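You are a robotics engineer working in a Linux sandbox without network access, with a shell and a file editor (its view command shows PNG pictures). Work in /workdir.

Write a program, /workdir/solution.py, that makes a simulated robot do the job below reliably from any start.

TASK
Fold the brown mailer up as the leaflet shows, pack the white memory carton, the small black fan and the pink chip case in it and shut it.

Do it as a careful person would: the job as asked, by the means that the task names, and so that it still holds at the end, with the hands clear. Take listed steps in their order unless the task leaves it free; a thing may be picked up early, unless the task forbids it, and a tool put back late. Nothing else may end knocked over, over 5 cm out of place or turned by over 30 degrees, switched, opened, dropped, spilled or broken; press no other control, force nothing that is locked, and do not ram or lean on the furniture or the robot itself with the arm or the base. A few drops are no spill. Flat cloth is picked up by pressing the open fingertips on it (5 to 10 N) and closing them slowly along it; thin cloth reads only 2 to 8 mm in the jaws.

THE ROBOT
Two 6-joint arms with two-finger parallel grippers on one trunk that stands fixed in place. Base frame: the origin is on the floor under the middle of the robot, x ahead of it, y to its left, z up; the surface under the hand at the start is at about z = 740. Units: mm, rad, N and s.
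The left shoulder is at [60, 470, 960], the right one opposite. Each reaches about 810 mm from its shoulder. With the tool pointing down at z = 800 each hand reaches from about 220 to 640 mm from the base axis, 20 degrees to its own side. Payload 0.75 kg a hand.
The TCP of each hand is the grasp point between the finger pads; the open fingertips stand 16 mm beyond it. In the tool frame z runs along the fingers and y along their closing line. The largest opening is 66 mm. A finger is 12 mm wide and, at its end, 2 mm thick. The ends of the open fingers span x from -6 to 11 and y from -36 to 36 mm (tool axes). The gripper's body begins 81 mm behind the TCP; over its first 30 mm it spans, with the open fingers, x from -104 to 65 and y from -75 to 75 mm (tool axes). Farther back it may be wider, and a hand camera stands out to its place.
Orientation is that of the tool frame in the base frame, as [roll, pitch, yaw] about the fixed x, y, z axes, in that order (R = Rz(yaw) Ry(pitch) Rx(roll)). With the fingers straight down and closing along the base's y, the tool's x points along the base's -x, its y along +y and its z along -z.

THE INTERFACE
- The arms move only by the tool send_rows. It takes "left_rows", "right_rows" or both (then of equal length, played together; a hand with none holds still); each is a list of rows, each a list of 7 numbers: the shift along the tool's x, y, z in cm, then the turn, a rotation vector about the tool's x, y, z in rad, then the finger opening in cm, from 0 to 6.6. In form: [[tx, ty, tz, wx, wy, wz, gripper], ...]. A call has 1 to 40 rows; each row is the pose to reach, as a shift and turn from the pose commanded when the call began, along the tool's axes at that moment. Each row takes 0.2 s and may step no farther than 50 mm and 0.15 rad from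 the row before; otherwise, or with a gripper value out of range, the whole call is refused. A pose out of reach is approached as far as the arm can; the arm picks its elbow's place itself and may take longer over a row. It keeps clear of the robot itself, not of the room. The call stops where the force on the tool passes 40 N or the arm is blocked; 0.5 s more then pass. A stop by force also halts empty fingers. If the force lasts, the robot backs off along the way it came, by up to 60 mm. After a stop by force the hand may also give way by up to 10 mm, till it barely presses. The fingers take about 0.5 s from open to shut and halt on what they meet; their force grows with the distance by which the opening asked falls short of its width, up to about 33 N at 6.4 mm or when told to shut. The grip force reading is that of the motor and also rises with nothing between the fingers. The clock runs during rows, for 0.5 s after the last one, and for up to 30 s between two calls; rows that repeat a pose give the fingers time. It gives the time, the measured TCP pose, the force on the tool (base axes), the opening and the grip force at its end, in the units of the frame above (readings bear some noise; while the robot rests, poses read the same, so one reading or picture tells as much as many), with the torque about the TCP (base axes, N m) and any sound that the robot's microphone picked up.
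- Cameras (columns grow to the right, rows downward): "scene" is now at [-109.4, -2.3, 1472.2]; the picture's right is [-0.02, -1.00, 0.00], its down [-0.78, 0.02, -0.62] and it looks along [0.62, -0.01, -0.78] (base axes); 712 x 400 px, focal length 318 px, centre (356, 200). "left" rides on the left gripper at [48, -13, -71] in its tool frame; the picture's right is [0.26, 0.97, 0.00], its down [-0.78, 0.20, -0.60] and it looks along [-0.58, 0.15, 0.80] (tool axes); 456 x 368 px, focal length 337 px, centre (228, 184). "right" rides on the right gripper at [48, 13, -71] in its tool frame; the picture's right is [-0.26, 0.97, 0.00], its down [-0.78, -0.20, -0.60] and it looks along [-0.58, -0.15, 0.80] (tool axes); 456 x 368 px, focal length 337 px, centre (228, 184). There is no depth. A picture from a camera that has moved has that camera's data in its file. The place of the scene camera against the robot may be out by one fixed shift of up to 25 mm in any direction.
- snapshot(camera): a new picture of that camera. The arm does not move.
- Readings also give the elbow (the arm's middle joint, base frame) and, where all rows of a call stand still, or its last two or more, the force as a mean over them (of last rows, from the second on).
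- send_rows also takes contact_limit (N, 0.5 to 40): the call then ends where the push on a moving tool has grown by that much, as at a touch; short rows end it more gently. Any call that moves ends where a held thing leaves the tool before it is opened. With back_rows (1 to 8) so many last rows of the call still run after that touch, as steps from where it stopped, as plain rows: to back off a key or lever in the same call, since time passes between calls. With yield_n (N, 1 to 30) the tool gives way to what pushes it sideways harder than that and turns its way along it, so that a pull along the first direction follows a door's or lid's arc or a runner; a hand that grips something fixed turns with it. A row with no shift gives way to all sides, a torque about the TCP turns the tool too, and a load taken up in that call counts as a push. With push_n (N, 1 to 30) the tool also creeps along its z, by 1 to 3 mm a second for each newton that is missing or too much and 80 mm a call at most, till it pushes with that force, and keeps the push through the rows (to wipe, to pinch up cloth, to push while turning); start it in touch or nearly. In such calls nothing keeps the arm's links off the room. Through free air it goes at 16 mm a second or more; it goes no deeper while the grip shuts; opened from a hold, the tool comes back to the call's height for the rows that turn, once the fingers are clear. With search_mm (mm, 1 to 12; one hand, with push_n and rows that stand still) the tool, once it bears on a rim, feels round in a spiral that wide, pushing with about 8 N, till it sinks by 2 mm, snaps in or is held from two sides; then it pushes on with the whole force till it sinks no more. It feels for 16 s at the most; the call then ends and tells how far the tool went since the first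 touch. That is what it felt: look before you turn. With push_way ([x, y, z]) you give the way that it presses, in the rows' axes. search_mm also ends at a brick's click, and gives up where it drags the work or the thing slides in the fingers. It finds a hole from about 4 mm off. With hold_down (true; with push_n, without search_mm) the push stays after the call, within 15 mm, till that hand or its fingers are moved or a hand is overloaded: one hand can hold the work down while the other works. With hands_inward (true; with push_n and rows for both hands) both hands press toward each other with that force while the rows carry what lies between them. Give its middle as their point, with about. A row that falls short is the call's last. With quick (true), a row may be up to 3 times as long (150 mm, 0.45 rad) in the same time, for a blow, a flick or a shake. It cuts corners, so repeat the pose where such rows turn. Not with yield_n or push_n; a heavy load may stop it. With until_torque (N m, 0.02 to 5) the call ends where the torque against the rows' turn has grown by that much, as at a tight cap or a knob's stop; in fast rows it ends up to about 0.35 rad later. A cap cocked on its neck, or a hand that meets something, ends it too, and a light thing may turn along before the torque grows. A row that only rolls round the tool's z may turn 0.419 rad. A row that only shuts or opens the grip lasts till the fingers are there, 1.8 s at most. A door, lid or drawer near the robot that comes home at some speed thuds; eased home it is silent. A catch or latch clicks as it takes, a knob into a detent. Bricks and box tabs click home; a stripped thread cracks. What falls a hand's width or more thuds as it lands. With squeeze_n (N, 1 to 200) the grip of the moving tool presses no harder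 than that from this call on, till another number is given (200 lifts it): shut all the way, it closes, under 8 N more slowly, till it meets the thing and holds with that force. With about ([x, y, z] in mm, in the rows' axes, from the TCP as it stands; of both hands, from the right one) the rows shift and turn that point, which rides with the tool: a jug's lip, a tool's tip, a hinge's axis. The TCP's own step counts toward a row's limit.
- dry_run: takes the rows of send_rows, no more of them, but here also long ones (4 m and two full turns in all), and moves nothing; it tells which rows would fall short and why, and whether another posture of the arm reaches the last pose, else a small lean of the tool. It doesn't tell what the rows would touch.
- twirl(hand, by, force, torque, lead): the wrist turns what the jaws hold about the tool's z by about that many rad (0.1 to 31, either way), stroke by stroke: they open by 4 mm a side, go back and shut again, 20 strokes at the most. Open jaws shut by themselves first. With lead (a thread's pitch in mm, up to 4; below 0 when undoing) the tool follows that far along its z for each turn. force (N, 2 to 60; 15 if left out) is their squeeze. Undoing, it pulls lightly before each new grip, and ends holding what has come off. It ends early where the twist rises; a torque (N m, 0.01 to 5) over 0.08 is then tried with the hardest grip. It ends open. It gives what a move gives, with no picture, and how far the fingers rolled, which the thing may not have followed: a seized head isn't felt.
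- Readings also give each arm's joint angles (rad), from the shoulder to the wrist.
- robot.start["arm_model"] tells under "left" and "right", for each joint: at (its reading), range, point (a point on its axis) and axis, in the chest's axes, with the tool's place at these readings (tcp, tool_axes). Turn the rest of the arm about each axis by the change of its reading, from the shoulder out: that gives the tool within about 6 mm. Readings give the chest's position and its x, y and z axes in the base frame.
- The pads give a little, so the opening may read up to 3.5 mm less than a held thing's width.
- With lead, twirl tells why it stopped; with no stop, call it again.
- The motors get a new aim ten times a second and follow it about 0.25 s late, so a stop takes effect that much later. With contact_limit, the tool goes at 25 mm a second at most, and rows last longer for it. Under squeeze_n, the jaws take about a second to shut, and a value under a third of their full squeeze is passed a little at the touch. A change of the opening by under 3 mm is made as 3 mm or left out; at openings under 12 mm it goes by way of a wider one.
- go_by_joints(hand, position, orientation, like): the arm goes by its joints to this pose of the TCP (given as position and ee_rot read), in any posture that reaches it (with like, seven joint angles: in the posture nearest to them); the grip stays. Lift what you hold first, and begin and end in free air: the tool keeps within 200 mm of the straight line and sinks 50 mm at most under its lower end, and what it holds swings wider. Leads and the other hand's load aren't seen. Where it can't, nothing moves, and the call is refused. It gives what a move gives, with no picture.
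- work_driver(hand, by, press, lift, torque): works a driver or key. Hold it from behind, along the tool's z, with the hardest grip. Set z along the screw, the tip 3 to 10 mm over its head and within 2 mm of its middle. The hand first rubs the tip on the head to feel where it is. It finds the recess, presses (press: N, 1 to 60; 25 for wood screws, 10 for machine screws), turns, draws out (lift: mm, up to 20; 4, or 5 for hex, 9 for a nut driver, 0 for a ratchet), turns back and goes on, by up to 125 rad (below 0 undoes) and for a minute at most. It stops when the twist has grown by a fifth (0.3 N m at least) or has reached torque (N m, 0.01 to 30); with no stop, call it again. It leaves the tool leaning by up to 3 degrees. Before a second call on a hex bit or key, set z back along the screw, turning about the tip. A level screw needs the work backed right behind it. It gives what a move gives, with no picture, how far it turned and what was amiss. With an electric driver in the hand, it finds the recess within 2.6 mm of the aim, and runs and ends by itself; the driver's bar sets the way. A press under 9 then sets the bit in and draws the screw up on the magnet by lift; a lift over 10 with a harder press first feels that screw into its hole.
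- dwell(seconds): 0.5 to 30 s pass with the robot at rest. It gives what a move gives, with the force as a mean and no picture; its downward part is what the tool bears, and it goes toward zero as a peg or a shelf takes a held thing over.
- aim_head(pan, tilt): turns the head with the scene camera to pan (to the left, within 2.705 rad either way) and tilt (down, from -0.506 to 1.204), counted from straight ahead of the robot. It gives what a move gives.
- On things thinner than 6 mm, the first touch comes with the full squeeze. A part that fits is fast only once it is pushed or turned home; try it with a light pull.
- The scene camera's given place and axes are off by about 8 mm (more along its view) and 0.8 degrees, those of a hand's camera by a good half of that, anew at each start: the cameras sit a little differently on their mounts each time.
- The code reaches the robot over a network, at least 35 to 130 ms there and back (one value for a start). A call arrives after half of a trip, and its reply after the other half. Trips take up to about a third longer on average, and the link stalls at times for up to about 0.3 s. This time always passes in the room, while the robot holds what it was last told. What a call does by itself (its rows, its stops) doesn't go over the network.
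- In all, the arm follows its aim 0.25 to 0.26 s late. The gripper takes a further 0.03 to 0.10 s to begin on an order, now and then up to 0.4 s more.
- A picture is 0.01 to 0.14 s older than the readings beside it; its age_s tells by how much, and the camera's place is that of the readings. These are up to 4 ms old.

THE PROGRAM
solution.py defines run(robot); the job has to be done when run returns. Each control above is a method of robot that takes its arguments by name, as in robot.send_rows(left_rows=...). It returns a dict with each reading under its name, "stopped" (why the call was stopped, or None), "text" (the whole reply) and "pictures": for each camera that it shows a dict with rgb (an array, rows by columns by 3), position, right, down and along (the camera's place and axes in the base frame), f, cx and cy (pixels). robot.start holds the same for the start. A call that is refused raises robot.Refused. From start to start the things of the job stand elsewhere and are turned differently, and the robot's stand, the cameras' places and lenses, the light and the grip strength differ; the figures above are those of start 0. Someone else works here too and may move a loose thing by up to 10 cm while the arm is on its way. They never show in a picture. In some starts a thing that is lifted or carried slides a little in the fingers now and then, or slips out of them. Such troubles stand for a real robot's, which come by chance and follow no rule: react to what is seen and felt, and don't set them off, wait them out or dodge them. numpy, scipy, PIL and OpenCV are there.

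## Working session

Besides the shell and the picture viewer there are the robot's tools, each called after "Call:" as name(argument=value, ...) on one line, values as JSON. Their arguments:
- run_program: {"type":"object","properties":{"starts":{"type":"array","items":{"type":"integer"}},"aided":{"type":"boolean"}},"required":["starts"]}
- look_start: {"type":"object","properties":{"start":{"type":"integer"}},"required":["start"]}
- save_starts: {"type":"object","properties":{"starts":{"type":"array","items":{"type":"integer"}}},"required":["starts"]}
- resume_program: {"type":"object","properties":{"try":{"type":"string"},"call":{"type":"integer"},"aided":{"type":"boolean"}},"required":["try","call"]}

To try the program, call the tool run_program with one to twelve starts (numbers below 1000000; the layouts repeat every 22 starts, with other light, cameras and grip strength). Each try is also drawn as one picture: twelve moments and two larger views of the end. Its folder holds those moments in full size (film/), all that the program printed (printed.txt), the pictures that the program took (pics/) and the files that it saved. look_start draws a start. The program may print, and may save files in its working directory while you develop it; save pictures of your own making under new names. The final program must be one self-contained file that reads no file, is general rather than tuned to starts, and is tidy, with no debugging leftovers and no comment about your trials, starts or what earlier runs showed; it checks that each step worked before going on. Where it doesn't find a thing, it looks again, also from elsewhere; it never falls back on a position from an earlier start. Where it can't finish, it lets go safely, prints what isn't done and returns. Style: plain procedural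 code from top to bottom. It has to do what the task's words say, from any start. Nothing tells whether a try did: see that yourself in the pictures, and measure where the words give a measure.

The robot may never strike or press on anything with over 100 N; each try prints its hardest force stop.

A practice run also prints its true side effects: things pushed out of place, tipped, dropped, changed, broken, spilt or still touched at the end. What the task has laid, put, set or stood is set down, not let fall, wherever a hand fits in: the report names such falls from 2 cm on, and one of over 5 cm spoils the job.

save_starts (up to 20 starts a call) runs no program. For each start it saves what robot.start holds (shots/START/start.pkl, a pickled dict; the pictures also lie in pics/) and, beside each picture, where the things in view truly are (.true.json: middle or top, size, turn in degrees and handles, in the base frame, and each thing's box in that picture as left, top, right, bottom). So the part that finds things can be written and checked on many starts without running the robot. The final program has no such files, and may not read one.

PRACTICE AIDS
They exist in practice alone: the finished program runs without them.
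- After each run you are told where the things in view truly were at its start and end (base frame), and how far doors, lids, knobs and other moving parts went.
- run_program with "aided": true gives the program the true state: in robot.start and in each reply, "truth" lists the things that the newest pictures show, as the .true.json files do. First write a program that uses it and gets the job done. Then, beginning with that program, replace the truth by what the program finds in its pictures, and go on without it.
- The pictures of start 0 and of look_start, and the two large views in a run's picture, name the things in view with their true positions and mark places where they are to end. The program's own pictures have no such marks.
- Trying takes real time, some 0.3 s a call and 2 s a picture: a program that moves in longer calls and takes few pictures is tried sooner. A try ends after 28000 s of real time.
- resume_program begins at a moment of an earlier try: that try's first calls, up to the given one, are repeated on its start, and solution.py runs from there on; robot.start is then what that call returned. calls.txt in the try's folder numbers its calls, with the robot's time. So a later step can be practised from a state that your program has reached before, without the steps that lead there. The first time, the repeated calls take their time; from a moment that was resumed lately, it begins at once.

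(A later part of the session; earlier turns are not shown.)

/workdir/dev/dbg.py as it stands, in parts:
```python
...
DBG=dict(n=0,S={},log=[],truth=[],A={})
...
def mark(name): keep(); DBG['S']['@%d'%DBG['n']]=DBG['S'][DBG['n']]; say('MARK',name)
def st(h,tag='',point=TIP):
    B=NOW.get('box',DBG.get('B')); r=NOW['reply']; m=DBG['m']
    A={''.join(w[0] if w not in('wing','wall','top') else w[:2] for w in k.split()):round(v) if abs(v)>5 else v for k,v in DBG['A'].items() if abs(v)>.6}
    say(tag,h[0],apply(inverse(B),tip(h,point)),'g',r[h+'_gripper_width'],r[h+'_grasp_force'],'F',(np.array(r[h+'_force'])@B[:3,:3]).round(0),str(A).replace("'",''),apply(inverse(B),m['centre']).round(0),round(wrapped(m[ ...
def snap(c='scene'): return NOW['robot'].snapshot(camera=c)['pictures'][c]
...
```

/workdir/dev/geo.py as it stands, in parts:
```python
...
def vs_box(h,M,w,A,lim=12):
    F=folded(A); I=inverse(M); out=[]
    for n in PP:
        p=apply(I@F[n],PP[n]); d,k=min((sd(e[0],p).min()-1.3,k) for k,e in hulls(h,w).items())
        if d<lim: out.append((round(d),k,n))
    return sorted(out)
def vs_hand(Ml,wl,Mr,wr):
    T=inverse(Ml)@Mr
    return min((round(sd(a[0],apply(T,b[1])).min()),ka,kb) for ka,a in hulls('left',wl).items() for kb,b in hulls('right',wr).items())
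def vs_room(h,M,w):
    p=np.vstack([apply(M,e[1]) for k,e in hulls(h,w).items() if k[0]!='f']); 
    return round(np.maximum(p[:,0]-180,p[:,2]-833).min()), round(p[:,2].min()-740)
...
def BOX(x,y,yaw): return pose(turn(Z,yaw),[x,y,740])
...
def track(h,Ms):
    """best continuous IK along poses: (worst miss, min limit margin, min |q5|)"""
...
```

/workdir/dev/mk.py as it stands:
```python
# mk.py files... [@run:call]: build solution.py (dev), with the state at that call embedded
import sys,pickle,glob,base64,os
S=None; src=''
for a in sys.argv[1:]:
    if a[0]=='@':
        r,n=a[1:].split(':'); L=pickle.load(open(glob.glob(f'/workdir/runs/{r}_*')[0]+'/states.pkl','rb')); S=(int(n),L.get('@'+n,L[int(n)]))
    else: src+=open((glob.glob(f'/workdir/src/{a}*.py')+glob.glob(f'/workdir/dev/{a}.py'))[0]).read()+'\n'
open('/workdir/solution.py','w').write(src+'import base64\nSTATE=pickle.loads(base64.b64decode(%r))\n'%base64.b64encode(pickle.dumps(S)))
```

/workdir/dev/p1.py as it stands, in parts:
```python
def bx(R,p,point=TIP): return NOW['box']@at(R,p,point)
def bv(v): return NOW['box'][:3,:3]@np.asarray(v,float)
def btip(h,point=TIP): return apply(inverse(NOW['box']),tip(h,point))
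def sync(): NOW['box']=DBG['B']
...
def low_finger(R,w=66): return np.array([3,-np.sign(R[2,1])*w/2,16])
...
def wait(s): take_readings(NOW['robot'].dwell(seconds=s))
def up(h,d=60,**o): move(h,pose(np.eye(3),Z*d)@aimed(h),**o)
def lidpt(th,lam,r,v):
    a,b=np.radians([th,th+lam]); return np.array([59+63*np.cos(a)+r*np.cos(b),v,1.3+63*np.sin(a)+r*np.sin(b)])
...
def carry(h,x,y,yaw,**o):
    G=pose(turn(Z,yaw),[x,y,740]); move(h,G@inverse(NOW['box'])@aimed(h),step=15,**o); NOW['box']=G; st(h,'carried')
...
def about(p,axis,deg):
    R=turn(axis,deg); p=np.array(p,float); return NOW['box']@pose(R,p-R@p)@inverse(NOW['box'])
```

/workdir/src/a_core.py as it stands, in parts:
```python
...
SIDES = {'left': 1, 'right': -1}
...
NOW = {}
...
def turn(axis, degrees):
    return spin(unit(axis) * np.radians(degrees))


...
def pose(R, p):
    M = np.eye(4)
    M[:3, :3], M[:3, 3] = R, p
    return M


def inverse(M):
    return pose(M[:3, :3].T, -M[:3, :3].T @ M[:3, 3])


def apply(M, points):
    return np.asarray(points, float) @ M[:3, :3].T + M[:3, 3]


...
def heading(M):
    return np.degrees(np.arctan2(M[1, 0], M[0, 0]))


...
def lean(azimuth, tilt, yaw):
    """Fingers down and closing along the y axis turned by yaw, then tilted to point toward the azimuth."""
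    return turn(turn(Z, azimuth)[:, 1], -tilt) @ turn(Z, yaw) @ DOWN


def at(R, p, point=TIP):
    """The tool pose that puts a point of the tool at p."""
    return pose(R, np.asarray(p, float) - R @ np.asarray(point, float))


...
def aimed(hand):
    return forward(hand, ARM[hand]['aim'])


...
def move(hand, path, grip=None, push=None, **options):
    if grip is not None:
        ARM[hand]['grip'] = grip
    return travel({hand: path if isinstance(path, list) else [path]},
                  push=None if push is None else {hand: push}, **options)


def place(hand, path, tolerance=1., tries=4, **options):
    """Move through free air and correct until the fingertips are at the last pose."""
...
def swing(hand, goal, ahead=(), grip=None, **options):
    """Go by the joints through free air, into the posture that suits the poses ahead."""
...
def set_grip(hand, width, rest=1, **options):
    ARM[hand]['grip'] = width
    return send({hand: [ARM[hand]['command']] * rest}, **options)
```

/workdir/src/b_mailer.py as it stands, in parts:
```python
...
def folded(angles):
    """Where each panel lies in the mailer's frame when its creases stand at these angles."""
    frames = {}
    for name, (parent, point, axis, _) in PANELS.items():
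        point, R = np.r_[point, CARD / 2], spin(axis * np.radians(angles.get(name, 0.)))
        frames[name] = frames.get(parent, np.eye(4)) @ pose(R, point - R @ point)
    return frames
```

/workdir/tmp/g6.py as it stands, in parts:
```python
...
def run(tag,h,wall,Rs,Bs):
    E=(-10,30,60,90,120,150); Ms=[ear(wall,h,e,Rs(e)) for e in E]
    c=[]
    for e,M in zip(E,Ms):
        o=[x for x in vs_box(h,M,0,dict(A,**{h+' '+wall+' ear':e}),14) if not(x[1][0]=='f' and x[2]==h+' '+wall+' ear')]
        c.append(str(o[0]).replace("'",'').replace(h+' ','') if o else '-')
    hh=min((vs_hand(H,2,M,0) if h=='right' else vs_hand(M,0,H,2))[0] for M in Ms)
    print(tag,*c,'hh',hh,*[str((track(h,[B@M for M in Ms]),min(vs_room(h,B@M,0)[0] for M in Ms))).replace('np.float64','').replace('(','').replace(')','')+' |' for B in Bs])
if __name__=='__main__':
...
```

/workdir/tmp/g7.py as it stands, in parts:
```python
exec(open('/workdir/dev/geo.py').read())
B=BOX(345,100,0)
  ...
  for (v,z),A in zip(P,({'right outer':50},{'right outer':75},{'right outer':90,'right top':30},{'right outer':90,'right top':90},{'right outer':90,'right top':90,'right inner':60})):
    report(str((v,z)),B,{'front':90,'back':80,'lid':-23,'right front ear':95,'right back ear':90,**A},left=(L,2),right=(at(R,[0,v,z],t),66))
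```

Call:
resume_program(try="046_start6", call=58, aided=true)

```text
start 6: the program ran to its end; ended at 151 s after 13 calls; force stops 0; side effects: none; picture: runs/052_start6/film.png
truly, at the start (base frame, mm): brown mailer middle [341.0, 49.0, 741.0], turned -77.0 degrees; white memory carton middle [401.0, -261.0, 756.0], turned -85.0 degrees; brown mailer inside top [345.0, 50.0, 743.0], turned -77.0 degrees; small black fan middle [316.0, -269.0, 756.0], turned -81.0 degrees; pink chip case middle [482.0, -254.0, 756.0], turned -90.0 degrees; brown mailer front wall middle [253.0, 29.0, 741.0], turned to 0.0 degrees (shut 90.0, open 0.0); brown mailer left front ear middle [227.0, 148.0, 741.0], turned to -0.0 degrees (shut 90.0, open 0.0); brown mailer left outer wall middle [312.0, 176.0, 741.0], turned to -0.0 degrees (shut 90.0, open 0.0); brown mailer right front ear middle [280.0, -89.0, 741.0], turned to -0.0 degrees (shut 90.0, open 0.0); order board middle [401.0, -261.0, 744.0], turned -85.0 degrees; brown mailer back wall middle [429.0, 69.0, 741.0], turned to -0.0 degrees (shut 90.0, open 0.0); brown mailer right outer wall middle [369.0, -78.0, 741.0], turned to -0.0 degrees (shut 90.0, open 0.0); brown mailer left wall top middle [305.0, 210.0, 741.0], turned to 0.0 degrees (shut 90.0, open 0.0); brown mailer left back ear middle [401.0, 187.0, 741.0], turned to 0.0 degrees (shut 90.0, open 0.0); brown mailer right wall top middle [377.0, -112.0, 741.0], turned to 0.0 degrees (shut 90.0, open 0.0); brown mailer left inner wall middle [297.0, 243.0, 741.0], turned to 0.0 degrees (shut 90.0, open 0.0)
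truly, at the end (base frame, mm): brown mailer middle [381.0, 182.0, 741.0], turned -93.0 degrees; white memory carton middle [401.0, -261.0, 756.0], turned -85.0 degrees; brown mailer inside top [385.0, 182.0, 743.0], turned -93.0 degrees; small black fan middle [316.0, -269.0, 756.0], turned -81.0 degrees; brown mailer right front ear middle [290.0, 65.0, 757.0], turned to 0.1 degrees (shut 90.0, open 0.0); brown mailer left lid wing middle [474.0, 288.0, 859.0], turned to 1.2 degrees (shut 90.0, open 0.0); brown mailer left inner wall middle [391.0, 381.0, 742.0], turned to -0.0 degrees (shut 90.0, open 0.0); brown mailer right inner wall middle [371.0, -17.0, 742.0], turned to -0.0 degrees (shut 90.0, open 0.0); brown mailer right wall top middle [372.0, 17.0, 742.0], turned to 0.1 degrees (shut 90.0, open 0.0); brown mailer left wall top middle [389.0, 347.0, 742.0], turned to -0.0 degrees (shut 90.0, open 0.0); brown mailer right outer wall middle [374.0, 52.0, 742.0], turned to 0.0 degrees (shut 90.0, open 0.0); brown mailer left front ear middle [302.0, 307.0, 757.0], turned to 0.2 degrees (shut 90.0, open 0.0); brown mailer left outer wall middle [387.0, 312.0, 742.0], turned to 0.2 degrees (shut 90.0, open 0.0); brown mailer left back ear middle [463.0, 296.0, 769.0], turned to -30.3 degrees (shut 90.0, open 0.0); brown mailer right lid wing middle [464.0, 67.0, 858.0], turned to -1.4 degrees (shut 90.0, open 0.0); brown mailer front wall middle [295.0, 186.0, 758.0], turned to 30.9 degrees (shut 90.0, open 0.0)
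truly, parts that move: brown mailer front wall turns from 90 (shut) to 0 (open) degrees: 0 at the start, 0 to 59.3 on the way, 30.9 at the end; brown mailer left front ear turns from 90 (shut) to 0 (open) degrees: -0 at the start, -0 to 0.2 on the way, 0.2 at the end; brown mailer left outer wall turns from 90 (shut) to 0 (open) degrees: -0 at the start, -0 to 0.4 on the way, 0.2 at the end; brown mailer right front ear turns from 90 (shut) to 0 (open) degrees: -0 at the start, -0 to 0.1 on the way, 0.1 at the end; brown mailer back wall turns from 90 (shut) to 0 (open) degrees: -0 at the start, -0 to 159.3 on the way, 79 at the end; brown mailer right outer wall turns from 90 (shut) to 0 (open) degrees: -0 at the start, -1.4 to 2.2 on the way, 0 at the end; brown mailer left wall top turns from 90 (shut) to 0 (open) degrees: 0 at the start, 0 to 0 on the way, -0 at the end; brown mailer left back ear turns from 90 (shut) to 0 (open) degrees: 0 at the start, -68.8 to 0.1 on the way, -30.3 at the end
```

```bash
cd /workdir && ./o
```

```text
/workdir/runs/052_start6
59 145 l [  4.9  50.9 132.9] g 1.9 31.2 F [ 6. -3. 12.] {tf: -1.5, llwi: 1.2, l: -46, rlwi: -1.4, bwa: 139, lbe: -4.8, rbe: -4.8} [-3.  1.  1.] 0 0
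60 155 l [ -8.9  50.8 127.9] g 2.2 31.4 F [ 3.  2. 24.] {tf: -1.5, llwi: 1.2, l: -43, rlwi: -1.4, bwa: 144, lbe: -13, fwa: 31, rbe: -13} [-3.  1.  1.] 0 0
61 163 l [-15.8  50.7 122.9] g 1.9 30.9 F [-3.  5. 35.] {tf: -1.5, llwi: 1.2, l: -44, rlwi: -1.4, lbe: -23, bwa: 148, fwa: 31} [-3.  1.  1.] 0 0
61 MARK down
62 dwelt l [-19.5  50.5 118.2] g 2.2 31.1 F [-1.  3. 17.] {tf: -1.5, llwi: 1.2, l: -49, rlwi: -1.4, lbe: -44, bwa: 152, fwa: 31} [-3.  1.  1.] 0 0
63 dwelt l [-21.6  50.6 113.9] g 2.2 31.2 F [-1.  2. 14.] {tf: -1.5, llwi: 1.2, l: -53, rlwi: -1.4, lbe: -60, bwa: 157, fwa: 31} [-3.  1.  1.] 0 0
64 dwelt l [-22.7  50.5 111.8] g 2.2 30.5 F [-0.  2. 10.] {tf: -1.5, llwi: 1.2, l: -54, rlwi: -1.4, lbe: -67, fwa: 31, bwa: 159} [-3.  1.  1.] 0 0
65 dwelt l [-23.3  50.4 111.2] g 2.2 30.6 F [-1.  2. 10.] {tf: -1.4, llwi: 1.2, l: -55, rlwi: -1.4, lbe: -69, fwa: 31, bwa: 159} [-3.  1.  1.] 0 0
66 back l [ 55.1  49.1 151.3] g 1.9 31.5 F [1. 0. 1.] {tf: -1.4, llwi: 1.2, l: -26, rlwi: -1.4, lbe: -39, bwa: 104, rbe: -39} [-10.  -0.   1.] 0 0
67 carried l [ 63.3  48.9 149.3] g 1.9 30.9 F [-12.   3.   3.] {tf: -1.4, llwi: 1.2, l: 3.1, bwa: 78, lbe: -17, rlwi: -1.4} [-39.  -0.   7.] 0 5
67 MARK carried
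68 open l [ 65.4  52.1 147.4] g 65.9 0.0 F [-10.   4.  -1.] {llwi: 1.2, tf: -1.4, l: -8, lbe: -29, bwa: 79, rlwi: -1.4} [-40.  -0.   2.] 0 0
70 off l [-19.4 203.  167.2] g 65.9 0.1 F [ 6. -1. -2.] {llwi: 1.2, lbe: -30, rlwi: -1.4, fwa: 31} [-0.  0.  1.] 0 0
70 MARK off
```

```bash
cd /workdir && cat > dev/e19.py <<'E'
def main(robot):
    h='left'; r=86
    def P(a):
        ab=np.interp(a,[110,130,160],[78,85,105]); lag=np.interp(a,[105,130],[11,6])
        return bx(lean(180,90-ab+lag,90),lidpt(a,ab-a,r,48))
    R=lean(180,12,90); move(h,[P(a) for a in (150,135,120)],step=15); st(h,'back')
    move(h,bx(lean(0,0,90),lidpt(115,-25,r,48)+[0,0,25]),step=10); st(h,'lifted'); mark('lifted')
    G=pose(turn(Z,-3),[405,180,740]); move(h,G@inverse(NOW['box'])@aimed(h),step=15); NOW['box']=G; st(h,'carried')
    up(h,-18,step=8); st(h,'lowered')
    set_grip(h,66,rest=2); st(h,'open'); sync(); p=btip(h); R=lean(0,0,90); mark('open')
    wait(3); st(h,'open')
    move(h,bx(R,p+[60,0,0]),step=10); st(h,'pushed back')
    move(h,bx(R,p+[10,0,0]),step=10); st(h,'free')
    move(h,bx(R,p+[-50,0,0]),step=10); st(h,'pushed on')
    move(h,bx(R,p+[0,0,0]),step=10); st(h,'free'); snap()
E
python3 dev/mk.py a_ b_ dbg p1 e19 @052:65
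```

```text
(no output)
```

Call:
resume_program(try="052_start6", call=65, aided=true)

```text
start 6: the program ran to its end; ended at 158 s after 11 calls; force stops 0; side effects: none; picture: runs/053_start6/film.png
truly, at the start (base frame, mm): brown mailer middle [341.0, 49.0, 741.0], turned -77.0 degrees; white memory carton middle [401.0, -261.0, 756.0], turned -85.0 degrees; brown mailer inside top [345.0, 50.0, 743.0], turned -77.0 degrees; small black fan middle [316.0, -269.0, 756.0], turned -81.0 degrees; pink chip case middle [482.0, -254.0, 756.0], turned -90.0 degrees; brown mailer front wall middle [253.0, 29.0, 741.0], turned to 0.0 degrees (shut 90.0, open 0.0); brown mailer left front ear middle [227.0, 148.0, 741.0], turned to -0.0 degrees (shut 90.0, open 0.0); brown mailer left outer wall middle [312.0, 176.0, 741.0], turned to -0.0 degrees (shut 90.0, open 0.0); brown mailer right front ear middle [280.0, -89.0, 741.0], turned to -0.0 degrees (shut 90.0, open 0.0); order board middle [401.0, -261.0, 744.0], turned -85.0 degrees; brown mailer back wall middle [429.0, 69.0, 741.0], turned to -0.0 degrees (shut 90.0, open 0.0); brown mailer right outer wall middle [369.0, -78.0, 741.0], turned to -0.0 degrees (shut 90.0, open 0.0); brown mailer left wall top middle [305.0, 210.0, 741.0], turned to 0.0 degrees (shut 90.0, open 0.0); brown mailer left back ear middle [401.0, 187.0, 741.0], turned to 0.0 degrees (shut 90.0, open 0.0); brown mailer right wall top middle [377.0, -112.0, 741.0], turned to 0.0 degrees (shut 90.0, open 0.0); brown mailer left inner wall middle [297.0, 243.0, 741.0], turned to 0.0 degrees (shut 90.0, open 0.0)
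truly, at the end (base frame, mm): brown mailer middle [383.0, 183.0, 741.0], turned -91.0 degrees; white memory carton middle [401.0, -261.0, 756.0], turned -85.0 degrees; brown mailer inside top [387.0, 183.0, 743.0], turned -91.0 degrees; small black fan middle [316.0, -269.0, 756.0], turned -81.0 degrees; brown mailer left lid wing middle [440.0, 292.0, 862.0], turned to 1.2 degrees (shut 90.0, open 0.0); brown mailer tuck flap middle [446.0, 182.0, 947.0], turned to -0.9 degrees (shut 90.0, open 0.0); brown mailer lid middle [440.0, 182.0, 862.0], turned to -9.2 degrees (shut 90.0, open 0.0); brown mailer back wall middle [439.0, 182.0, 773.0], turned to 95.5 degrees (shut 90.0, open 0.0); brown mailer left back ear middle [457.0, 297.0, 773.0], turned to -38.6 degrees (shut 90.0, open 0.0); brown mailer right front ear middle [297.0, 62.0, 757.0], turned to 0.1 degrees (shut 90.0, open 0.0); brown mailer right lid wing middle [439.0, 72.0, 862.0], turned to -1.3 degrees (shut 90.0, open 0.0); brown mailer left outer wall middle [384.0, 313.0, 742.0], turned to 0.0 degrees (shut 90.0, open 0.0); brown mailer right wall top middle [381.0, 18.0, 742.0], turned to 0.1 degrees (shut 90.0, open 0.0); brown mailer right inner wall middle [381.0, -16.0, 742.0], turned to -0.0 degrees (shut 90.0, open 0.0); brown mailer right outer wall middle [382.0, 53.0, 742.0], turned to 0.3 degrees (shut 90.0, open 0.0); brown mailer left wall top middle [385.0, 348.0, 742.0], turned to -0.0 degrees (shut 90.0, open 0.0)
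truly, parts that move: brown mailer front wall turns from 90 (shut) to 0 (open) degrees: 0 at the start, 0 to 31.1 on the way, 31 at the end; brown mailer left front ear turns from 90 (shut) to 0 (open) degrees: -0 at the start, -0 to 0.2 on the way, 0.2 at the end; brown mailer left outer wall turns from 90 (shut) to 0 (open) degrees: -0 at the start, -0 to 0.2 on the way, 0 at the end; brown mailer right front ear turns from 90 (shut) to 0 (open) degrees: -0 at the start, -0 to 0.1 on the way, 0.1 at the end; brown mailer back wall turns from 90 (shut) to 0 (open) degrees: -0 at the start, -0 to 159.3 on the way, 95.5 at the end; brown mailer right outer wall turns from 90 (shut) to 0 (open) degrees: -0 at the start, -0 to 0.4 on the way, 0.3 at the end; brown mailer left wall top turns from 90 (shut) to 0 (open) degrees: 0 at the start, 0 to 0 on the way, -0 at the end; brown mailer left back ear turns from 90 (shut) to 0 (open) degrees: 0 at the start, -68.8 to 0.1 on the way, -38.6 at the end
```

```bash
cd /workdir && ./o
```

```text
/workdir/runs/053_start6
66 back l [ 41.8  49.9 143. ] g 1.9 30.8 F [-7.  3.  2.] {tf: -1.4, llwi: 1.2, l: -46, rlwi: -1.4, lbe: -39, bwa: 121} [-10.   1.   2.] 0 0
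67 lifted l [ 34.2  51.2 167.4] g 1.9 30.8 F [ 9. -4. -1.] {tf: -1.4, llwi: 1.2, l: -13, rlwi: -1.4, lbe: -39, bwa: 97} [-11.   1.   9.] 0 7
67 MARK lifted
68 carried l [ 32.8  51.3 168.8] g 1.9 30.9 F [-9.  6. -1.] {tf: -1.4, llwi: 1.2, l: -12, bwa: 95, lbe: -39, rlwi: -1.4} [-14.   3.   9.] 0 7
69 lowered l [ 35.3  51.1 153.9] g 1.9 31.1 F [ 2.  1. 11.] {tf: -1.4, llwi: 1.2, l: -10, bwa: 100, lbe: -39, rlwi: -1.4} [-15.   2.   2.] 0 0
70 open l [ 34.4  51.  151.1] g 65.5 0.1 F [-0. -0.  3.] {llwi: 1.2, tf: -1.4, l: -10, bwa: 95, lbe: -39, rlwi: -1.4} [-15.   2.   1.] 0 0
70 MARK open
71 open l [ 49.5  49.1 150.5] g 65.5 0.0 F [-1.  0.  2.] {llwi: 1.2, tf: -1.4, l: -10, bwa: 95, lbe: -39, rlwi: -1.4} [0. 0. 1.] 0 0
72 pushed back l [109.9  51.4 150.8] g 65.5 0.1 F [-9.  5. -1.] {tf: -1.4, llwi: 1.2, l: -10, lbe: -39, bwa: 89, rlwi: -1.4} [0. 0. 1.] 0 0
73 free l [ 61.1  51.4 148.6] g 65.5 0.2 F [10. -6. -1.] {llwi: 1.2, l: -10, tf: -1.4, bwa: 89, lbe: -39, rlwi: -1.4} [0. 0. 1.] 0 0
74 pushed on l [  1.8  51.6 149.8] g 65.5 0.2 F [ 9. -4. -1.] {llwi: 1.2, tf: -0.9, l: -9, bwa: 103, lbe: -39, rlwi: -1.3, fwa: 31} [-7. -0.  1.] 2 0
75 free l [ 50.2  51.2 151.3] g 65.5 0.2 F [-7.  3. -1.] {llwi: 1.2, tf: -0.9, l: -9, bwa: 96, lbe: -39, rlwi: -1.3} [-7. -0.  1.] 2 0
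```

```bash
cd /workdir
cat > tmp/g8.py <<'E'
exec(open('/workdir/dev/geo.py').read())
def earpt(wall,side,e,r=38,off=10,z=32,a=None):
    s=SIDES[side]; F=folded({wall:a,side+' '+wall+' ear':e})[side+' '+wall+' ear']; k=1 if wall=='back' else -1
    return apply(F,[k*(59+z),s*(95+r),1.3-off])
L=at(lean(-90,33,-90),[-59,55,46])
A0={'front':90,'back':93,'lid':-28}
for e,opts in ((-55,[(90,t,y) for t in (40,48) for y in (180,150,120,90)]),(0,[(90,t,y) for t in (40,48) for y in (180,150,120,90)]),(90,[(a,t,y) for a in (70,) for t in (36,44) for y in (180,150,120,90)]),(150,[(a,t,y) for a in (60,45) for t in (36,44) for y in (180,150,120,90)])):
  for o in opts:
    M=at(lean(*o),earpt('back','right',e,r=42,off=6,z=18,a=93)); A={**A0,'right back ear':max(e,-35)}
    print(e,o,[track('right',[BOX(405,y,-25)@M])[:2] for y in (120,205)],vs_room('right',BOX(405,120,-25)@M,0),str(vs_box('right',M,0,A,14)).replace("'",'').replace('right ',''),vs_hand(L,2,M,0)[0])
E
python3 tmp/g8.py | sed 's/np.float64//g'
```

```text
-55 (90, 40, 180) [(0, (0.08)), (0, (0.32))] (116, 45) [(-18, body, wing), (-7, f+, back ear)] 107
-55 (90, 40, 150) [(0, (0.48)), (0, (0.31))] (135, 45) [(-7, body, wing), (-7, f+, back ear), (13, body, lid)] 104
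-55 (90, 40, 120) [(0, (0.48)), (0, (0.31))] (151, 38) [(-8, f+, back ear), (-8, hous, wing)] 87
-55 (90, 40, 90) [(0, (0.48)), (0, (0.31))] (153, 41) [(-15, hous, wing), (-7, f+, back ear), (4, hous, lid), (10, hous, tuck)] 99
-55 (90, 48, 180) [(0, (0.48)), (17, (0.03))] (110, 28) [(-7, f-, back ear), (-6, body, wing)] 120
-55 (90, 48, 150) [(0, (0.08)), (0, (0.33))] (127, 28) [(-6, f+, back ear), (1, body, wing)] 117
-55 (90, 48, 120) [(0, (0.29)), (0, (0.33))] (145, 24) [(-7, f+, back ear), (0, hous, wing)] 102
-55 (90, 48, 90) [(0, (0.47)), (0, (0.33))] (149, 28) [(-7, f+, back ear), (-6, hous, wing)] 101
0 (90, 40, 180) [(0, (0.1)), (0, (0.39))] (77, 43) [(-6, f-, back ear), (2, body, wing), (12, f-, outer)] 121
0 (90, 40, 150) [(0, (0.28)), (0, (0.39))] (96, 43) [(-5, f-, back ear), (0, body, wing), (12, f-, outer)] 115
0 (90, 40, 120) [(0, (0.55)), (0, (0.39))] (112, 36) [(-5, f+, back ear), (9, body, wing), (10, f-, outer)] 102
0 (90, 40, 90) [(0, (0.55)), (0, (0.39))] (115, 39) [(-6, f+, back ear), (-1, hous, wing), (11, f+, outer)] 102
0 (90, 48, 180) [(0, (0.53)), (0, (0.4))] (72, 27) [(-6, f-, back ear), (10, body, wing), (12, f-, outer)] 134
0 (90, 48, 150) [(0, (0.53)), (0, (0.4))] (88, 26) [(-5, f-, back ear), (11, body, wing), (12, f-, outer)] 126
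0 (90, 48, 120) [(9, (0.03)), (0, (0.4))] (107, 23) [(-5, f+, back ear), (9, f-, outer)] 120
0 (90, 48, 90) [(0, (0.53)), (0, (0.4))] (110, 26) [(-6, f+, back ear), (10, f+, outer), (10, hous, wing)] 120
90 (70, 36, 180) [(0, (0.48)), (0, (0.26))] (33, 44) [(2, f-, back ear), (10, f+, outer), (11, f+, base)] 90
90 (70, 36, 150) [(0, (0.48)), (0, (0.26))] (50, 48) [(1, f-, back ear), (10, f-, outer), (11, f-, base)] 85
90 (70, 36, 120) [(0, (0.48)), (0, (0.26))] (69, 45) [(0, f-, back ear), (5, body, wing), (9, f+, outer), (11, f-, base)] 69
90 (70, 36, 90) [(0, (0.48)), (0, (0.26))] (72, 40) [(1, f+, back ear), (7, body, wing), (8, f+, outer), (11, f+, base)] 66
90 (70, 44, 180) [(0, (0.48)), (0, (0.29))] (25, 27) [(2, f-, back ear), (9, f+, outer), (10, f+, base)] 103
90 (70, 44, 150) [(0, (0.48)), (0, (0.29))] (39, 31) [(1, f-, back ear), (9, f-, outer), (10, f-, base), (12, f+, front ear)] 97
90 (70, 44, 120) [(0, (0.48)), (0, (0.29))] (61, 32) [(1, f-, back ear), (8, f+, outer), (11, f-, base), (13, body, wing)] 81
90 (70, 44, 90) [(0, (0.48)), (0, (0.29))] (62, 27) [(1, f+, back ear), (8, f+, outer), (10, f-, base), (12, body, wing)] 76
150 (60, 36, 180) [(0, (0.35)), (0, (0.05))] (57, 45) [(-2, cube, wing), (1, f+, back ear), (3, hous, front ear), (10, f+, base), (12, cube, lid)] 61
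150 (60, 36, 150) [(0, (0.35)), (0, (0.04))] (74, 50) [(0, body, front ear), (0, f-, back ear), (10, cube, wing), (10, f-, base), (11, f-, back), (11, f-, lid)] 57
150 (60, 36, 120) [(0, (0.35)), (0, (0.04))] (94, 49) [(-1, body, front ear), (2, f-, back ear), (6, body, wing), (9, f-, back), (9, f-, base), (10, body, lid), (11, body, front)] 41
150 (60, 36, 90) [(0, (0.35)), (0, (0.03))] (91, 42) [(-3, body, wing), (1, body, front ear), (1, f-, back ear), (8, body, lid), (9, f+, base), (11, body, front), (13, cf-, back)] 38
150 (60, 44, 180) [(0, (0.37)), (0, (0.11))] (49, 28) [(-5, hous, front ear), (1, cube, wing), (1, f+, back ear), (9, f+, base), (11, hous, front)] 74
150 (60, 44, 150) [(0, (0.36)), (0, (0.11))] (62, 33) [(-4, body, front ear), (0, f-, back ear), (10, f-, base), (11, hous, front), (14, f-, back), (14, f-, lid)] 70
150 (60, 44, 120) [(0, (0.36)), (0, (0.11))] (75, 33) [(-9, body, front ear), (2, f-, back ear), (7, body, front), (9, body, wing), (9, f-, base), (12, f-, back)] 55
150 (60, 44, 90) [(0, (0.37)), (0, (0.11))] (70, 28) [(-7, body, front ear), (1, f-, back ear), (2, body, wing), (7, body, front), (9, f+, base)] 48
150 (45, 36, 180) [(0, (0.29)), (55, (0.03))] (51, 41) [(-1, hous, front ear), (1, f+, back ear), (6, cube, wing), (7, hous, front), (9, f-, base), (13, cube, lid)] 57
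150 (45, 36, 150) [(0, (0.29)), (46, (0.03))] (68, 46) [(-5, body, front ear), (0, f-, back ear), (7, hous, front), (9, cube, wing), (10, f+, base)] 54
150 (45, 36, 120) [(0, (0.29)), (40, (0.03))] (85, 48) [(-6, body, front ear), (2, f-, back ear), (3, body, front), (10, f-, base)] 34
150 (45, 36, 90) [(0, (0.29)), (30, (0.03))] (82, 44) [(-2, body, front ear), (1, f-, back ear), (3, body, front), (9, f+, base), (10, body, wing)] 29
150 (45, 44, 180) [(0, (0.3)), (44, (0.03))] (44, 22) [(-9, hous, front ear), (1, f+, back ear), (2, hous, front), (9, f+, base), (12, cube, wing)] 68
150 (45, 44, 150) [(0, (0.3)), (48, (0.03))] (57, 29) [(-15, body, front ear), (1, f-, back ear), (2, hous, front), (9, f-, base), (14, cube, wing)] 66
150 (45, 44, 120) [(0, (0.3)), (50, (0.03))] (65, 31) [(-15, body, front ear), (-2, body, front), (2, f-, back ear), (9, f-, base)] 49
150 (45, 44, 90) [(0, (0.3)), (50, (0.03))] (60, 31) [(-9, body, front ear), (-2, body, front), (2, f-, back ear), (8, f-, base)] 39
```

```bash
cd /workdir && cat > dev/p2.py <<'E'
def pliers(top=105):
    sync(); h='left'; v=55
    def F(a,r,z=2,side=0):
        c,s=turn(Z,a)[:2,0]; return bx(turn(Y,a-90)@lean(-90,side,-90),[-59-r*c,v,1.3+z+r*s])
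    R=lean(0,32,-90); c,s=turn(Z,32)[:2,0]; E=np.array([-59-63*c,v,1.3+63*s]); n=np.array([np.cos(np.radians(32)),0,np.sin(np.radians(32))])
    G=lambda d: bx(R,E+n*(4-d*.1)+R[:,2]*d)
    swing(h,G(-70),[G(15),F(120,35)],grip=44); place(h,[G(-15),G(19)],tolerance=2); st(h,'in')
    set_grip(h,0,squeeze_n=200,rest=2); st(h,'shut')
    up(h,24,step=8); st(h,'up'); sync(); r=44
    move(h,[F(a,r) for a in (65,80,95,top)],step=12); st(h,top)
    move(h,[F(90,r)],step=15)
    move(h,[F(90,r,0,s) for s in (10,20,33)],step=15,push=-Z*4); st(h,'turned'); sync()
def raise_side(h,g,pivot,u=25):
    s=SIDES[h]; H=aimed(g); R=lean(-s*112,40,-s*22); t=low_finger(R)
    def P(a,r=112,off=1.3):
        c,n=turn(Z,a)[:2,0]; return bx(R,[u,s*(98.25+r*c+off*n),1.3+r*n-off*c],t)
    swing(h,bx(R,[u,s*265,80],t),[P(0),P(95)],grip=66)
    move(g,about([0,-s*pivot,0],s*X,np.degrees(64/(229+pivot)))@H,step=10); st(g,'tilted')
    place(h,[bx(R,[u,s*245,22],t),bx(R,[u,s*210,15],t)],tolerance=3); st(h,'under',t)
    move(g,H,step=10,push=-Z*10); st(g,'flat')
    move(h,[P(a,np.interp(a,[7,40,90],[113,110,100])) for a in (14,20,28,36,48,60,75,90,97)],step=12); st(h,97,t)
    wait(3)
    move(h,[P(a,105) for a in (75,55,35)]+[P(35,150),bx(R,[u,s*280,140],t)],step=20); st(h,'off',t)
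def roll(h,yaw=180,tag=''):
    s=SIDES[h]; R=lean(0,0,yaw); k=-s*np.sign(R[1,1]); t=[3,k*33,16]
    def A(v,z,w=66): return bx(R,[0,s*v,z],[3,k*w/2,16])
    swing(h,A(230,120),[A(62,28)],grip=66); place(h,A(215,88),tolerance=3); st(h,'at',t); mark('at')
    for P in (((180,100),(150,108),(120,110),(100,108),(80,104)),((62,92),),((54,76),),((52,56),)):
        move(h,[A(*p) for p in P],step=12); st(h,P[-1],t)
    mark('over'); snap(h)
    for v,z,w in ((54,50,54),(58,36,46),(68,28,34),(80,26,22)):
        move(h,A(v,z,w),grip=w,step=10,rest=2); st(h,(v,z,w),[3,k*w/2,16])
    mark('down'); snap(h)
    move(h,bx(R,[0,s*95,26]),grip=0,rest=3); st(h,'shut'); mark('shut'); snap(h)
E
cat > dev/e20.py <<'E'
def main(robot):
    h='left'; g='right'; r=86
    NOW['box']=pose(turn(Z,heading(DBG['B'])),NOW['box'][:3,3]+bv([-11,1,0]))
    NOW['box']=pose(turn(Z,-3),[420,180,740]); R=lean(180,25,90)
    move(h,bx(R,lidpt(96,-30,r,48)+[0,0,20]),step=15); st(h,'carried')
    up(h,-18,step=8); st(h,'lowered')
    set_grip(h,66,rest=2); st(h,'open'); p=btip(h)
    move(h,[bx(R,p+[0,30,5]),bx(R,[p[0],170,p[2]+10]),bx(lean(0,0,90),[-60,200,170])]); sync(); st(h,'off'); mark('off'); snap()
    pliers(); carry(h,405,150,-25,push=-Z*10); sync(); mark('held'); snap()
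    h='right'
    for wall,R,e0,z in (('back',lean(75,42,150),-50,22),('front',lean(85,28,150),0,32)):
        P=lambda e,**k: bx(R,earpt(wall,h,e,a=90,**{'z':z,'r':40,**k}))
        if wall=='back': swing(h,P(e0,off=30,r=110,z=70),[P(0),P(150)],grip=0)
        else: move(h,[P(0,off=22,r=75,z=90)])
        place(h,P(e0,off=22),tolerance=3); st(h,'at')
        for A in (np.arange(e0,61,20),(80,100),(120,135),(150,),(156,)):
            move(h,[P(e) for e in A],step=12); st(h,A[-1])
        wait(8); st(h,'dwelt')
        move(h,[P(e,off=12) for e in (140,120,100,80,60)]+[P(40,off=15,r=50)],step=20); st(h,'back'); mark(wall)
        if wall=='back':
            R=lean(90,45,150)
            move(h,[bx(R,p) for p in ([85,-130,14],[85,-84,12])]); st(h,'behind')
            move(h,bx(R,[64,-84,12]),step=8,push=bv(-X*4)); st(h,'pushed')
            move(h,[bx(R,p) for p in ([80,-90,14],[80,-170,30],[20,-200,90])]); st(h,'left it'); mark('restored')
    move(h,bx(R,[-10,-220,110])); snap()
    raise_side('right','left',229); mark('raised')
    carry('left',345,100,0,push=-Z*10); sync(); mark('carried')
    roll('right')
    set_grip(h,40,rest=3); st(h,'open'); up(h,70); st(h,'up'); snap(h); snap()
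E
python3 dev/mk.py a_ b_ dbg p1 p2 e20 @053:67
```

```text
(no output)
```

Call:
resume_program(try="053_start6", call=67, aided=true)

```text
start 6: the program ran to its end; ended at 205 s after 31 calls; force stops 1, the hardest at 40 N; side effects: mailer front is still touched; picture: runs/054_start6/film.png
truly, at the start (base frame, mm): brown mailer middle [341.0, 49.0, 741.0], turned -77.0 degrees; white memory carton middle [401.0, -261.0, 756.0], turned -85.0 degrees; brown mailer inside top [345.0, 50.0, 743.0], turned -77.0 degrees; small black fan middle [316.0, -269.0, 756.0], turned -81.0 degrees; pink chip case middle [482.0, -254.0, 756.0], turned -90.0 degrees; brown mailer front wall middle [253.0, 29.0, 741.0], turned to 0.0 degrees (shut 90.0, open 0.0); brown mailer left front ear middle [227.0, 148.0, 741.0], turned to -0.0 degrees (shut 90.0, open 0.0); brown mailer left outer wall middle [312.0, 176.0, 741.0], turned to -0.0 degrees (shut 90.0, open 0.0); brown mailer right front ear middle [280.0, -89.0, 741.0], turned to -0.0 degrees (shut 90.0, open 0.0); order board middle [401.0, -261.0, 744.0], turned -85.0 degrees; brown mailer back wall middle [429.0, 69.0, 741.0], turned to -0.0 degrees (shut 90.0, open 0.0); brown mailer right outer wall middle [369.0, -78.0, 741.0], turned to -0.0 degrees (shut 90.0, open 0.0); brown mailer left wall top middle [305.0, 210.0, 741.0], turned to 0.0 degrees (shut 90.0, open 0.0); brown mailer left back ear middle [401.0, 187.0, 741.0], turned to 0.0 degrees (shut 90.0, open 0.0); brown mailer right wall top middle [377.0, -112.0, 741.0], turned to 0.0 degrees (shut 90.0, open 0.0); brown mailer left inner wall middle [297.0, 243.0, 741.0], turned to 0.0 degrees (shut 90.0, open 0.0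)
truly, at the end (base frame, mm): brown mailer middle [415.0, 158.0, 742.0], turned -111.0 degrees; white memory carton middle [401.0, -261.0, 756.0], turned -85.0 degrees; brown mailer inside top [419.0, 156.0, 743.0], turned -111.0 degrees; small black fan middle [316.0, -269.0, 756.0], turned -81.0 degrees; pink chip case middle [482.0, -254.0, 756.0], turned -90.0 degrees; brown mailer left front ear middle [402.0, 293.0, 772.0], turned to 0.2 degrees (shut 90.0, open 0.0); brown mailer front wall middle [358.0, 180.0, 773.0], turned to 85.5 degrees (shut 90.0, open 0.0); brown mailer right inner wall middle [343.0, -28.0, 742.0], turned to -0.0 degrees (shut 90.0, open 0.0); brown mailer right wall top middle [355.0, 4.0, 742.0], turned to 0.6 degrees (shut 90.0, open 0.0); brown mailer left outer wall middle [462.0, 279.0, 742.0], turned to 0.2 degrees (shut 90.0, open 0.0); brown mailer right outer wall middle [368.0, 36.0, 742.0], turned to 0.0 degrees (shut 90.0, open 0.0); brown mailer left wall top middle [475.0, 311.0, 742.0], turned to 0.1 degrees (shut 90.0, open 0.0); brown mailer right front ear middle [314.0, 67.0, 772.0], turned to 0.1 degrees (shut 90.0, open 0.0); brown mailer right back ear middle [412.0, 52.0, 774.0], turned to 78.9 degrees (shut 90.0, open 0.0); brown mailer right lid wing middle [456.0, 25.0, 859.0], turned to -23.6 degrees (shut 90.0, open 0.0); brown mailer back wall middle [472.0, 135.0, 773.0], turned to 85.9 degrees (shut 90.0, open 0.0)
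truly, parts that move: brown mailer front wall turns from 90 (shut) to 0 (open) degrees: 0 at the start, 0 to 99.4 on the way, 85.5 at the end; brown mailer left front ear turns from 90 (shut) to 0 (open) degrees: -0 at the start, -0 to 0.2 on the way, 0.2 at the end; brown mailer left outer wall turns from 90 (shut) to 0 (open) degrees: -0 at the start, -0 to 1.7 on the way, 0.2 at the end; brown mailer right front ear turns from 90 (shut) to 0 (open) degrees: -0 at the start, -0 to 0.1 on the way, 0.1 at the end; brown mailer back wall turns from 90 (shut) to 0 (open) degrees: -0 at the start, -0 to 159.3 on the way, 85.9 at the end; brown mailer right outer wall turns from 90 (shut) to 0 (open) degrees: -0 at the start, -0.6 to 0.4 on the way, 0 at the end; brown mailer left wall top turns from 90 (shut) to 0 (open) degrees: 0 at the start, 0 to 0.1 on the way, 0.1 at the end; brown mailer left back ear turns from 90 (shut) to 0 (open) degrees: 0 at the start, -68.8 to 0 on the way, -34.2 at the end
GIVEUP a place is out of reach of the right hand
```

```bash
cd /workdir && ./o | sed -E 's/(l?l?wi|rlwi|tf|lowa|lwato|liwa): -?[01]\.[0-9],? ?//g'
```

```text
/workdir/runs/054_start6
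68 STOP None ['left hand out of reach, approached as far as the arm can: row 9 (row 9: the arm is stretched; short by 3.0 mm and 0.0 rad)']
68 carried l [ 91.6  46.5 156.1] g 1.9 31.2 F [-8.  2. -0.] {l: -16, lbe: -39, bwa: 79, rbe: -39} [  4. -12.  13.] 1 7 left hand out of reach, approached as far as the arm can: row 9 (row 9: the arm is stretched; sho
69 lowered l [ 95.8  48.1 147.1] g 1.9 30.7 F [12. -5.  4.] {l: -14, lbe: -39, bwa: 81, rbe: -39} [-8. -6.  2.] 3 0
70 open l [ 96.5  49.  144.3] g 65.9 0.2 F [ 5. -3.  0.] {l: -14, lbe: -39, bwa: 81, } [-8. -6.  2.] 3 0
71 off l [-42.8 211.2 164.7] g 65.9 0.0 F [ 8. -2. -2.] {lbe: -39, fwa: 31, } [0. 0. 2.] 0 0
71 MARK off
75 in l [-99.6  54.8  18.7] g 43.7 0.0 F [ 0. -0. -6.] {fwa: 31, bwa: 81, lbe: -39, } [0. 0. 2.] 0 0
76 shut l [-96.2  51.3  26.3] g 6.7 30.9 F [-1.  3.  5.] {fwa: 35, bwa: 82, lbe: -39, } [0. 0. 1.] 1 0
77 up l [-97.9  52.   45.1] g 2.6 31.3 F [ 4. -5. -6.] {fwa: 51, bwa: 84, lbe: -39, l: -14} [-13.   0.   5.] 1 3
78 105 l [-45.4  51.4  47.9] g 2.6 31.6 F [-6.  4.  2.] {fwa: 99, bwa: 84, lbe: -39, l: -14, } [ 5. -2.  3.] 0 1
80 turned l [-56.3  49.8  48.5] g 2.2 31.3 F [-2. -4. 11.] {fwa: 87, bwa: 85, lbe: -39, l: -14} [ 3. -1.  4.] 0 1
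81 carried l [-58.9  54.4  47.2] g 2.6 30.9 F [-9. -3. 15.] {fwa: 88, bwa: 84, lbe: -39, l: -14} [3. 8. 1.] 5 0
81 MARK held
88 at r [ 119.6 -105.3   34.2] g 0.0 23.9 F [ 6. -8. 19.] {rbe: -38, fwa: 88, bwa: 90, l: -24, lbe: -39} [1. 3. 1.] 1 0
89 50 r [  40.  -138.3    9.2] g 0.0 23.8 F [  2. -13.   5.] {rbe: 29, rwato: 0.7, fwa: 90, bwa: 96, lbe: -39} [-2.  2.  2.] -1 0
90 100 r [  11.8 -106.7    5.3] g 0.0 23.5 F [-0. -9.  5.] {rbe: 80, rwato: 0.7, fwa: 89, bwa: 92, lbe: -39} [-3.  1.  1.] -2 0
91 135 r [ 14.5 -81.9   4.8] g 0.0 23.5 F [ -2. -12.   4.] {rbe: 110, fwa: 89, rwato: 0.7, bwa: 92, lbe: -39} [-2.  2.  1.] -1 0
92 150 r [ 19.3 -73.    4.8] g 0.0 23.1 F [ -4. -12.   5.] {rbe: 124, fwa: 89, rwato: 0.7, bwa: 91, l: -16} [-2.  2.  1.] -1 0
93 156 r [ 22.  -69.4   5.1] g 0.0 23.7 F [ -4. -12.   4.] {rbe: 132, fwa: 89, bwa: 91, rwato: 0.7, l: -16} [-2.  2.  1.] -1 0
94 dwelt r [ 23.3 -68.4   4.9] g 0.0 23.7 F [-3. -6.  4.] {rbe: 134, fwa: 89, bwa: 91, rwato: 0.7, l: -16} [-2.  2.  1.] -2 0
95 back r [  30.9 -148.5    8.3] g 0.0 23.7 F [-0.  9. -7.] {rwato: 0.7, rbe: 79, fwa: 89, bwa: 87, lbe: -38} [-1.  1.  1.] -2 0
95 MARK back
96 STOP stopped in row 5 (right hand): the force on the tool passed its limit at 40 N (the readings are from after the stop); the commanded pose is now the measured one []
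96 behind r [  73.3 -121.8    3.6] g 0.0 23.6 F [ 3.  8. -3.] {rbe: 79, fwa: 87, rwato: 0.7, rlwi: -4.0, bwa: 80, lbe: -36} [1. 1. 2.] -2 0 stopped in row 5 (right hand): the force on the tool passed its limit at 40 N (the readings are from after the stop); th
97 pushed r [ 52.5 -90.8   6.1] g 0.0 23.3 F [  1. -17.  12.] {rbe: 86, fwa: 89, rwato: 0.7, rlwi: -52, bwa: 92, } [3. 9. 1.] 1 0
98 left it r [  10.5 -205.4   82.2] g 0.0 23.6 F [ 3.  6. -6.] {fwa: 86, rbe: 79, rlwi: -24, bwa: 86, lbe: -34} [3. 3. 2.] -1 0
98 MARK restored
98 GIVEUP a place is out of reach of the right hand
```

```bash
cd /workdir
cat > tmp/g8.py <<'E'
exec(open('/workdir/dev/geo.py').read())
def earpt(wall,side,e,r=38,off=10,z=32,a=None):
    s=SIDES[side]; F=folded({wall:a,side+' '+wall+' ear':e})[side+' '+wall+' ear']; k=1 if wall=='back' else -1
    return apply(F,[k*(59+z),s*(95+r),1.3-off])
L=at(lean(-90,33,-90),[-59,55,46])
for lid in (-28,):
 A0={'front':90,'back':90,'lid':lid,'right front ear':95}
 for e,opts in ((-50,[(a,58,a) for a in (110,90)]),(0,[(a,58,a) for a in (110,90)]),(50,[(a,58,a) for a in (100,90)]),(90,[(a,58,a) for a in (90,80)]),(125,[(a,t,a) for a in (85,75) for t in (54,60)]),(155,[(a,t,a) for a in (85,75,68) for t in (54,60)])):
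  for o in opts:
    M=at(lean(*o),earpt('back','right',e,r=42,off=5,z=26,a=90)); A={**A0,'right back ear':max(e,-35)}
    print(e,o,[track('right',[BOX(405,y,-25)@M]) for y in (120,205)],vs_room('right',BOX(405,120,-25)@M,0),str(vs_box('right',M,0,A,14)).replace("'",'').replace('right ',''),vs_hand(L,2,M,0)[0])
 for v in (-80,-86):
    M=at(lean(90,58,90),[66,v,26]); print(v,vs_box('right',M,0,{**A0,'right back ear':90},14))
E
python3 tmp/g8.py | sed 's/np.float64//g'
```

```text
-50 (110, 58, 110) [(0, (0.39), (0.71)), (0, (0.26), (0.6))] (175, 17) [(-2, f+, back ear)] 129
-50 (90, 58, 90) [(0, (0.46), (0.51)), (0, (0.34), (0.33))] (141, 17) [(-6, f+, back ear), (14, cube, inner)] 128
0 (110, 58, 110) [(0, (0.45), (0.7)), (0, (0.33), (0.58))] (140, 17) [(-1, f+, back ear)] 134
0 (90, 58, 90) [(0, (0.21), (0.56)), (0, (0.27), (0.37))] (105, 17) [(-5, f+, back ear), (10, cube, inner)] 143
50 (100, 58, 100) [(0, (0.49), (0.58)), (0, (0.36), (0.41))] (95, 17) [(0, f+, back ear), (10, cube, inner)] 129
50 (90, 58, 90) [(0, (0.14), (0.54)), (0, (0.38), (0.34))] (79, 17) [(0, f+, back ear), (10, cube, inner)] 134
90 (90, 58, 90) [(0, (0.14), (0.47)), (0, (0.33), (0.26))] (79, 17) [(1, f+, back ear), (11, cube, inner), (13, body, wing)] 112
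90 (80, 58, 80) [(0, (0.47), (0.46)), (0, (0.33), (0.27))] (57, 17) [(1, f+, back ear), (10, cube, inner)] 108
125 (85, 54, 85) [(0, (0.44), (0.28)), (0, (0.27), (0.06))] (89, 23) [(-5, body, wing), (1, f+, back ear), (11, f+, front ear)] 82
125 (85, 60, 85) [(0, (0.42), (0.45)), (0, (0.26), (0.23))] (84, 13) [(1, body, wing), (1, f+, back ear), (8, cube, inner), (8, cube, top), (10, cube, outer), (12, f+, front ear)] 93
125 (75, 54, 75) [(0, (0.44), (0.29)), (0, (0.26), (0.21))] (64, 23) [(1, f-, back ear), (4, body, wing), (7, f+, front ear)] 78
125 (75, 60, 75) [(0, (0.42), (0.46)), (0, (0.25), (0.3))] (57, 13) [(1, f-, back ear), (7, f+, front ear), (8, cube, inner), (8, cube, outer), (8, cube, top), (10, body, wing)] 88
155 (85, 54, 85) [(0, (0.41), (0.23)), (0, (0.22), (0.01))] (109, 23) [(-18, body, wing), (0, f-, back ear), (4, f-, back), (6, f-, lid)] 69
155 (85, 60, 85) [(0, (0.38), (0.4)), (0, (0.21), (0.17))] (104, 13) [(-9, body, wing), (0, f-, back ear), (5, f-, back), (6, f-, lid), (8, cube, outer), (12, cube, top)] 80
155 (75, 54, 75) [(0, (0.4), (0.24)), (0, (0.21), (0.18))] (84, 23) [(-10, body, wing), (0, f-, back ear), (11, f-, back), (11, f-, lid), (12, f+, front ear)] 64
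155 (75, 60, 75) [(0, (0.38), (0.41)), (0, (0.2), (0.25))] (77, 13) [(-3, body, wing), (0, f-, back ear), (8, cube, outer), (11, f-, back), (11, f-, lid), (12, f+, front ear), (13, cube, top)] 75
155 (68, 54, 68) [(0, (0.39), (0.31)), (0, (0.19), (0.32))] (69, 23) [(-3, body, wing), (0, f-, back ear), (6, f+, front ear), (12, f-, back), (12, f-, lid)] 61
155 (68, 60, 68) [(0, (0.37), (0.44)), (0, (0.18), (0.35))] (61, 13) [(1, f-, back ear), (2, body, wing), (6, f+, front ear), (8, cube, outer), (14, body, front), (14, cube, top), (14, f-, back), (14, f-, lid)] 71
-80 [(-5, 'f+', 'back'), (-5, 'hous', 'right wing'), (-4, 'f+', 'right back ear'), (9, 'cube', 'right inner'), (10, 'f+', 'lid'), (13, 'cube', 'right top')]
-86 [(-3, 'f+', 'back'), (-3, 'hous', 'right wing'), (-2, 'f+', 'right back ear'), (9, 'cube', 'right inner')]
```

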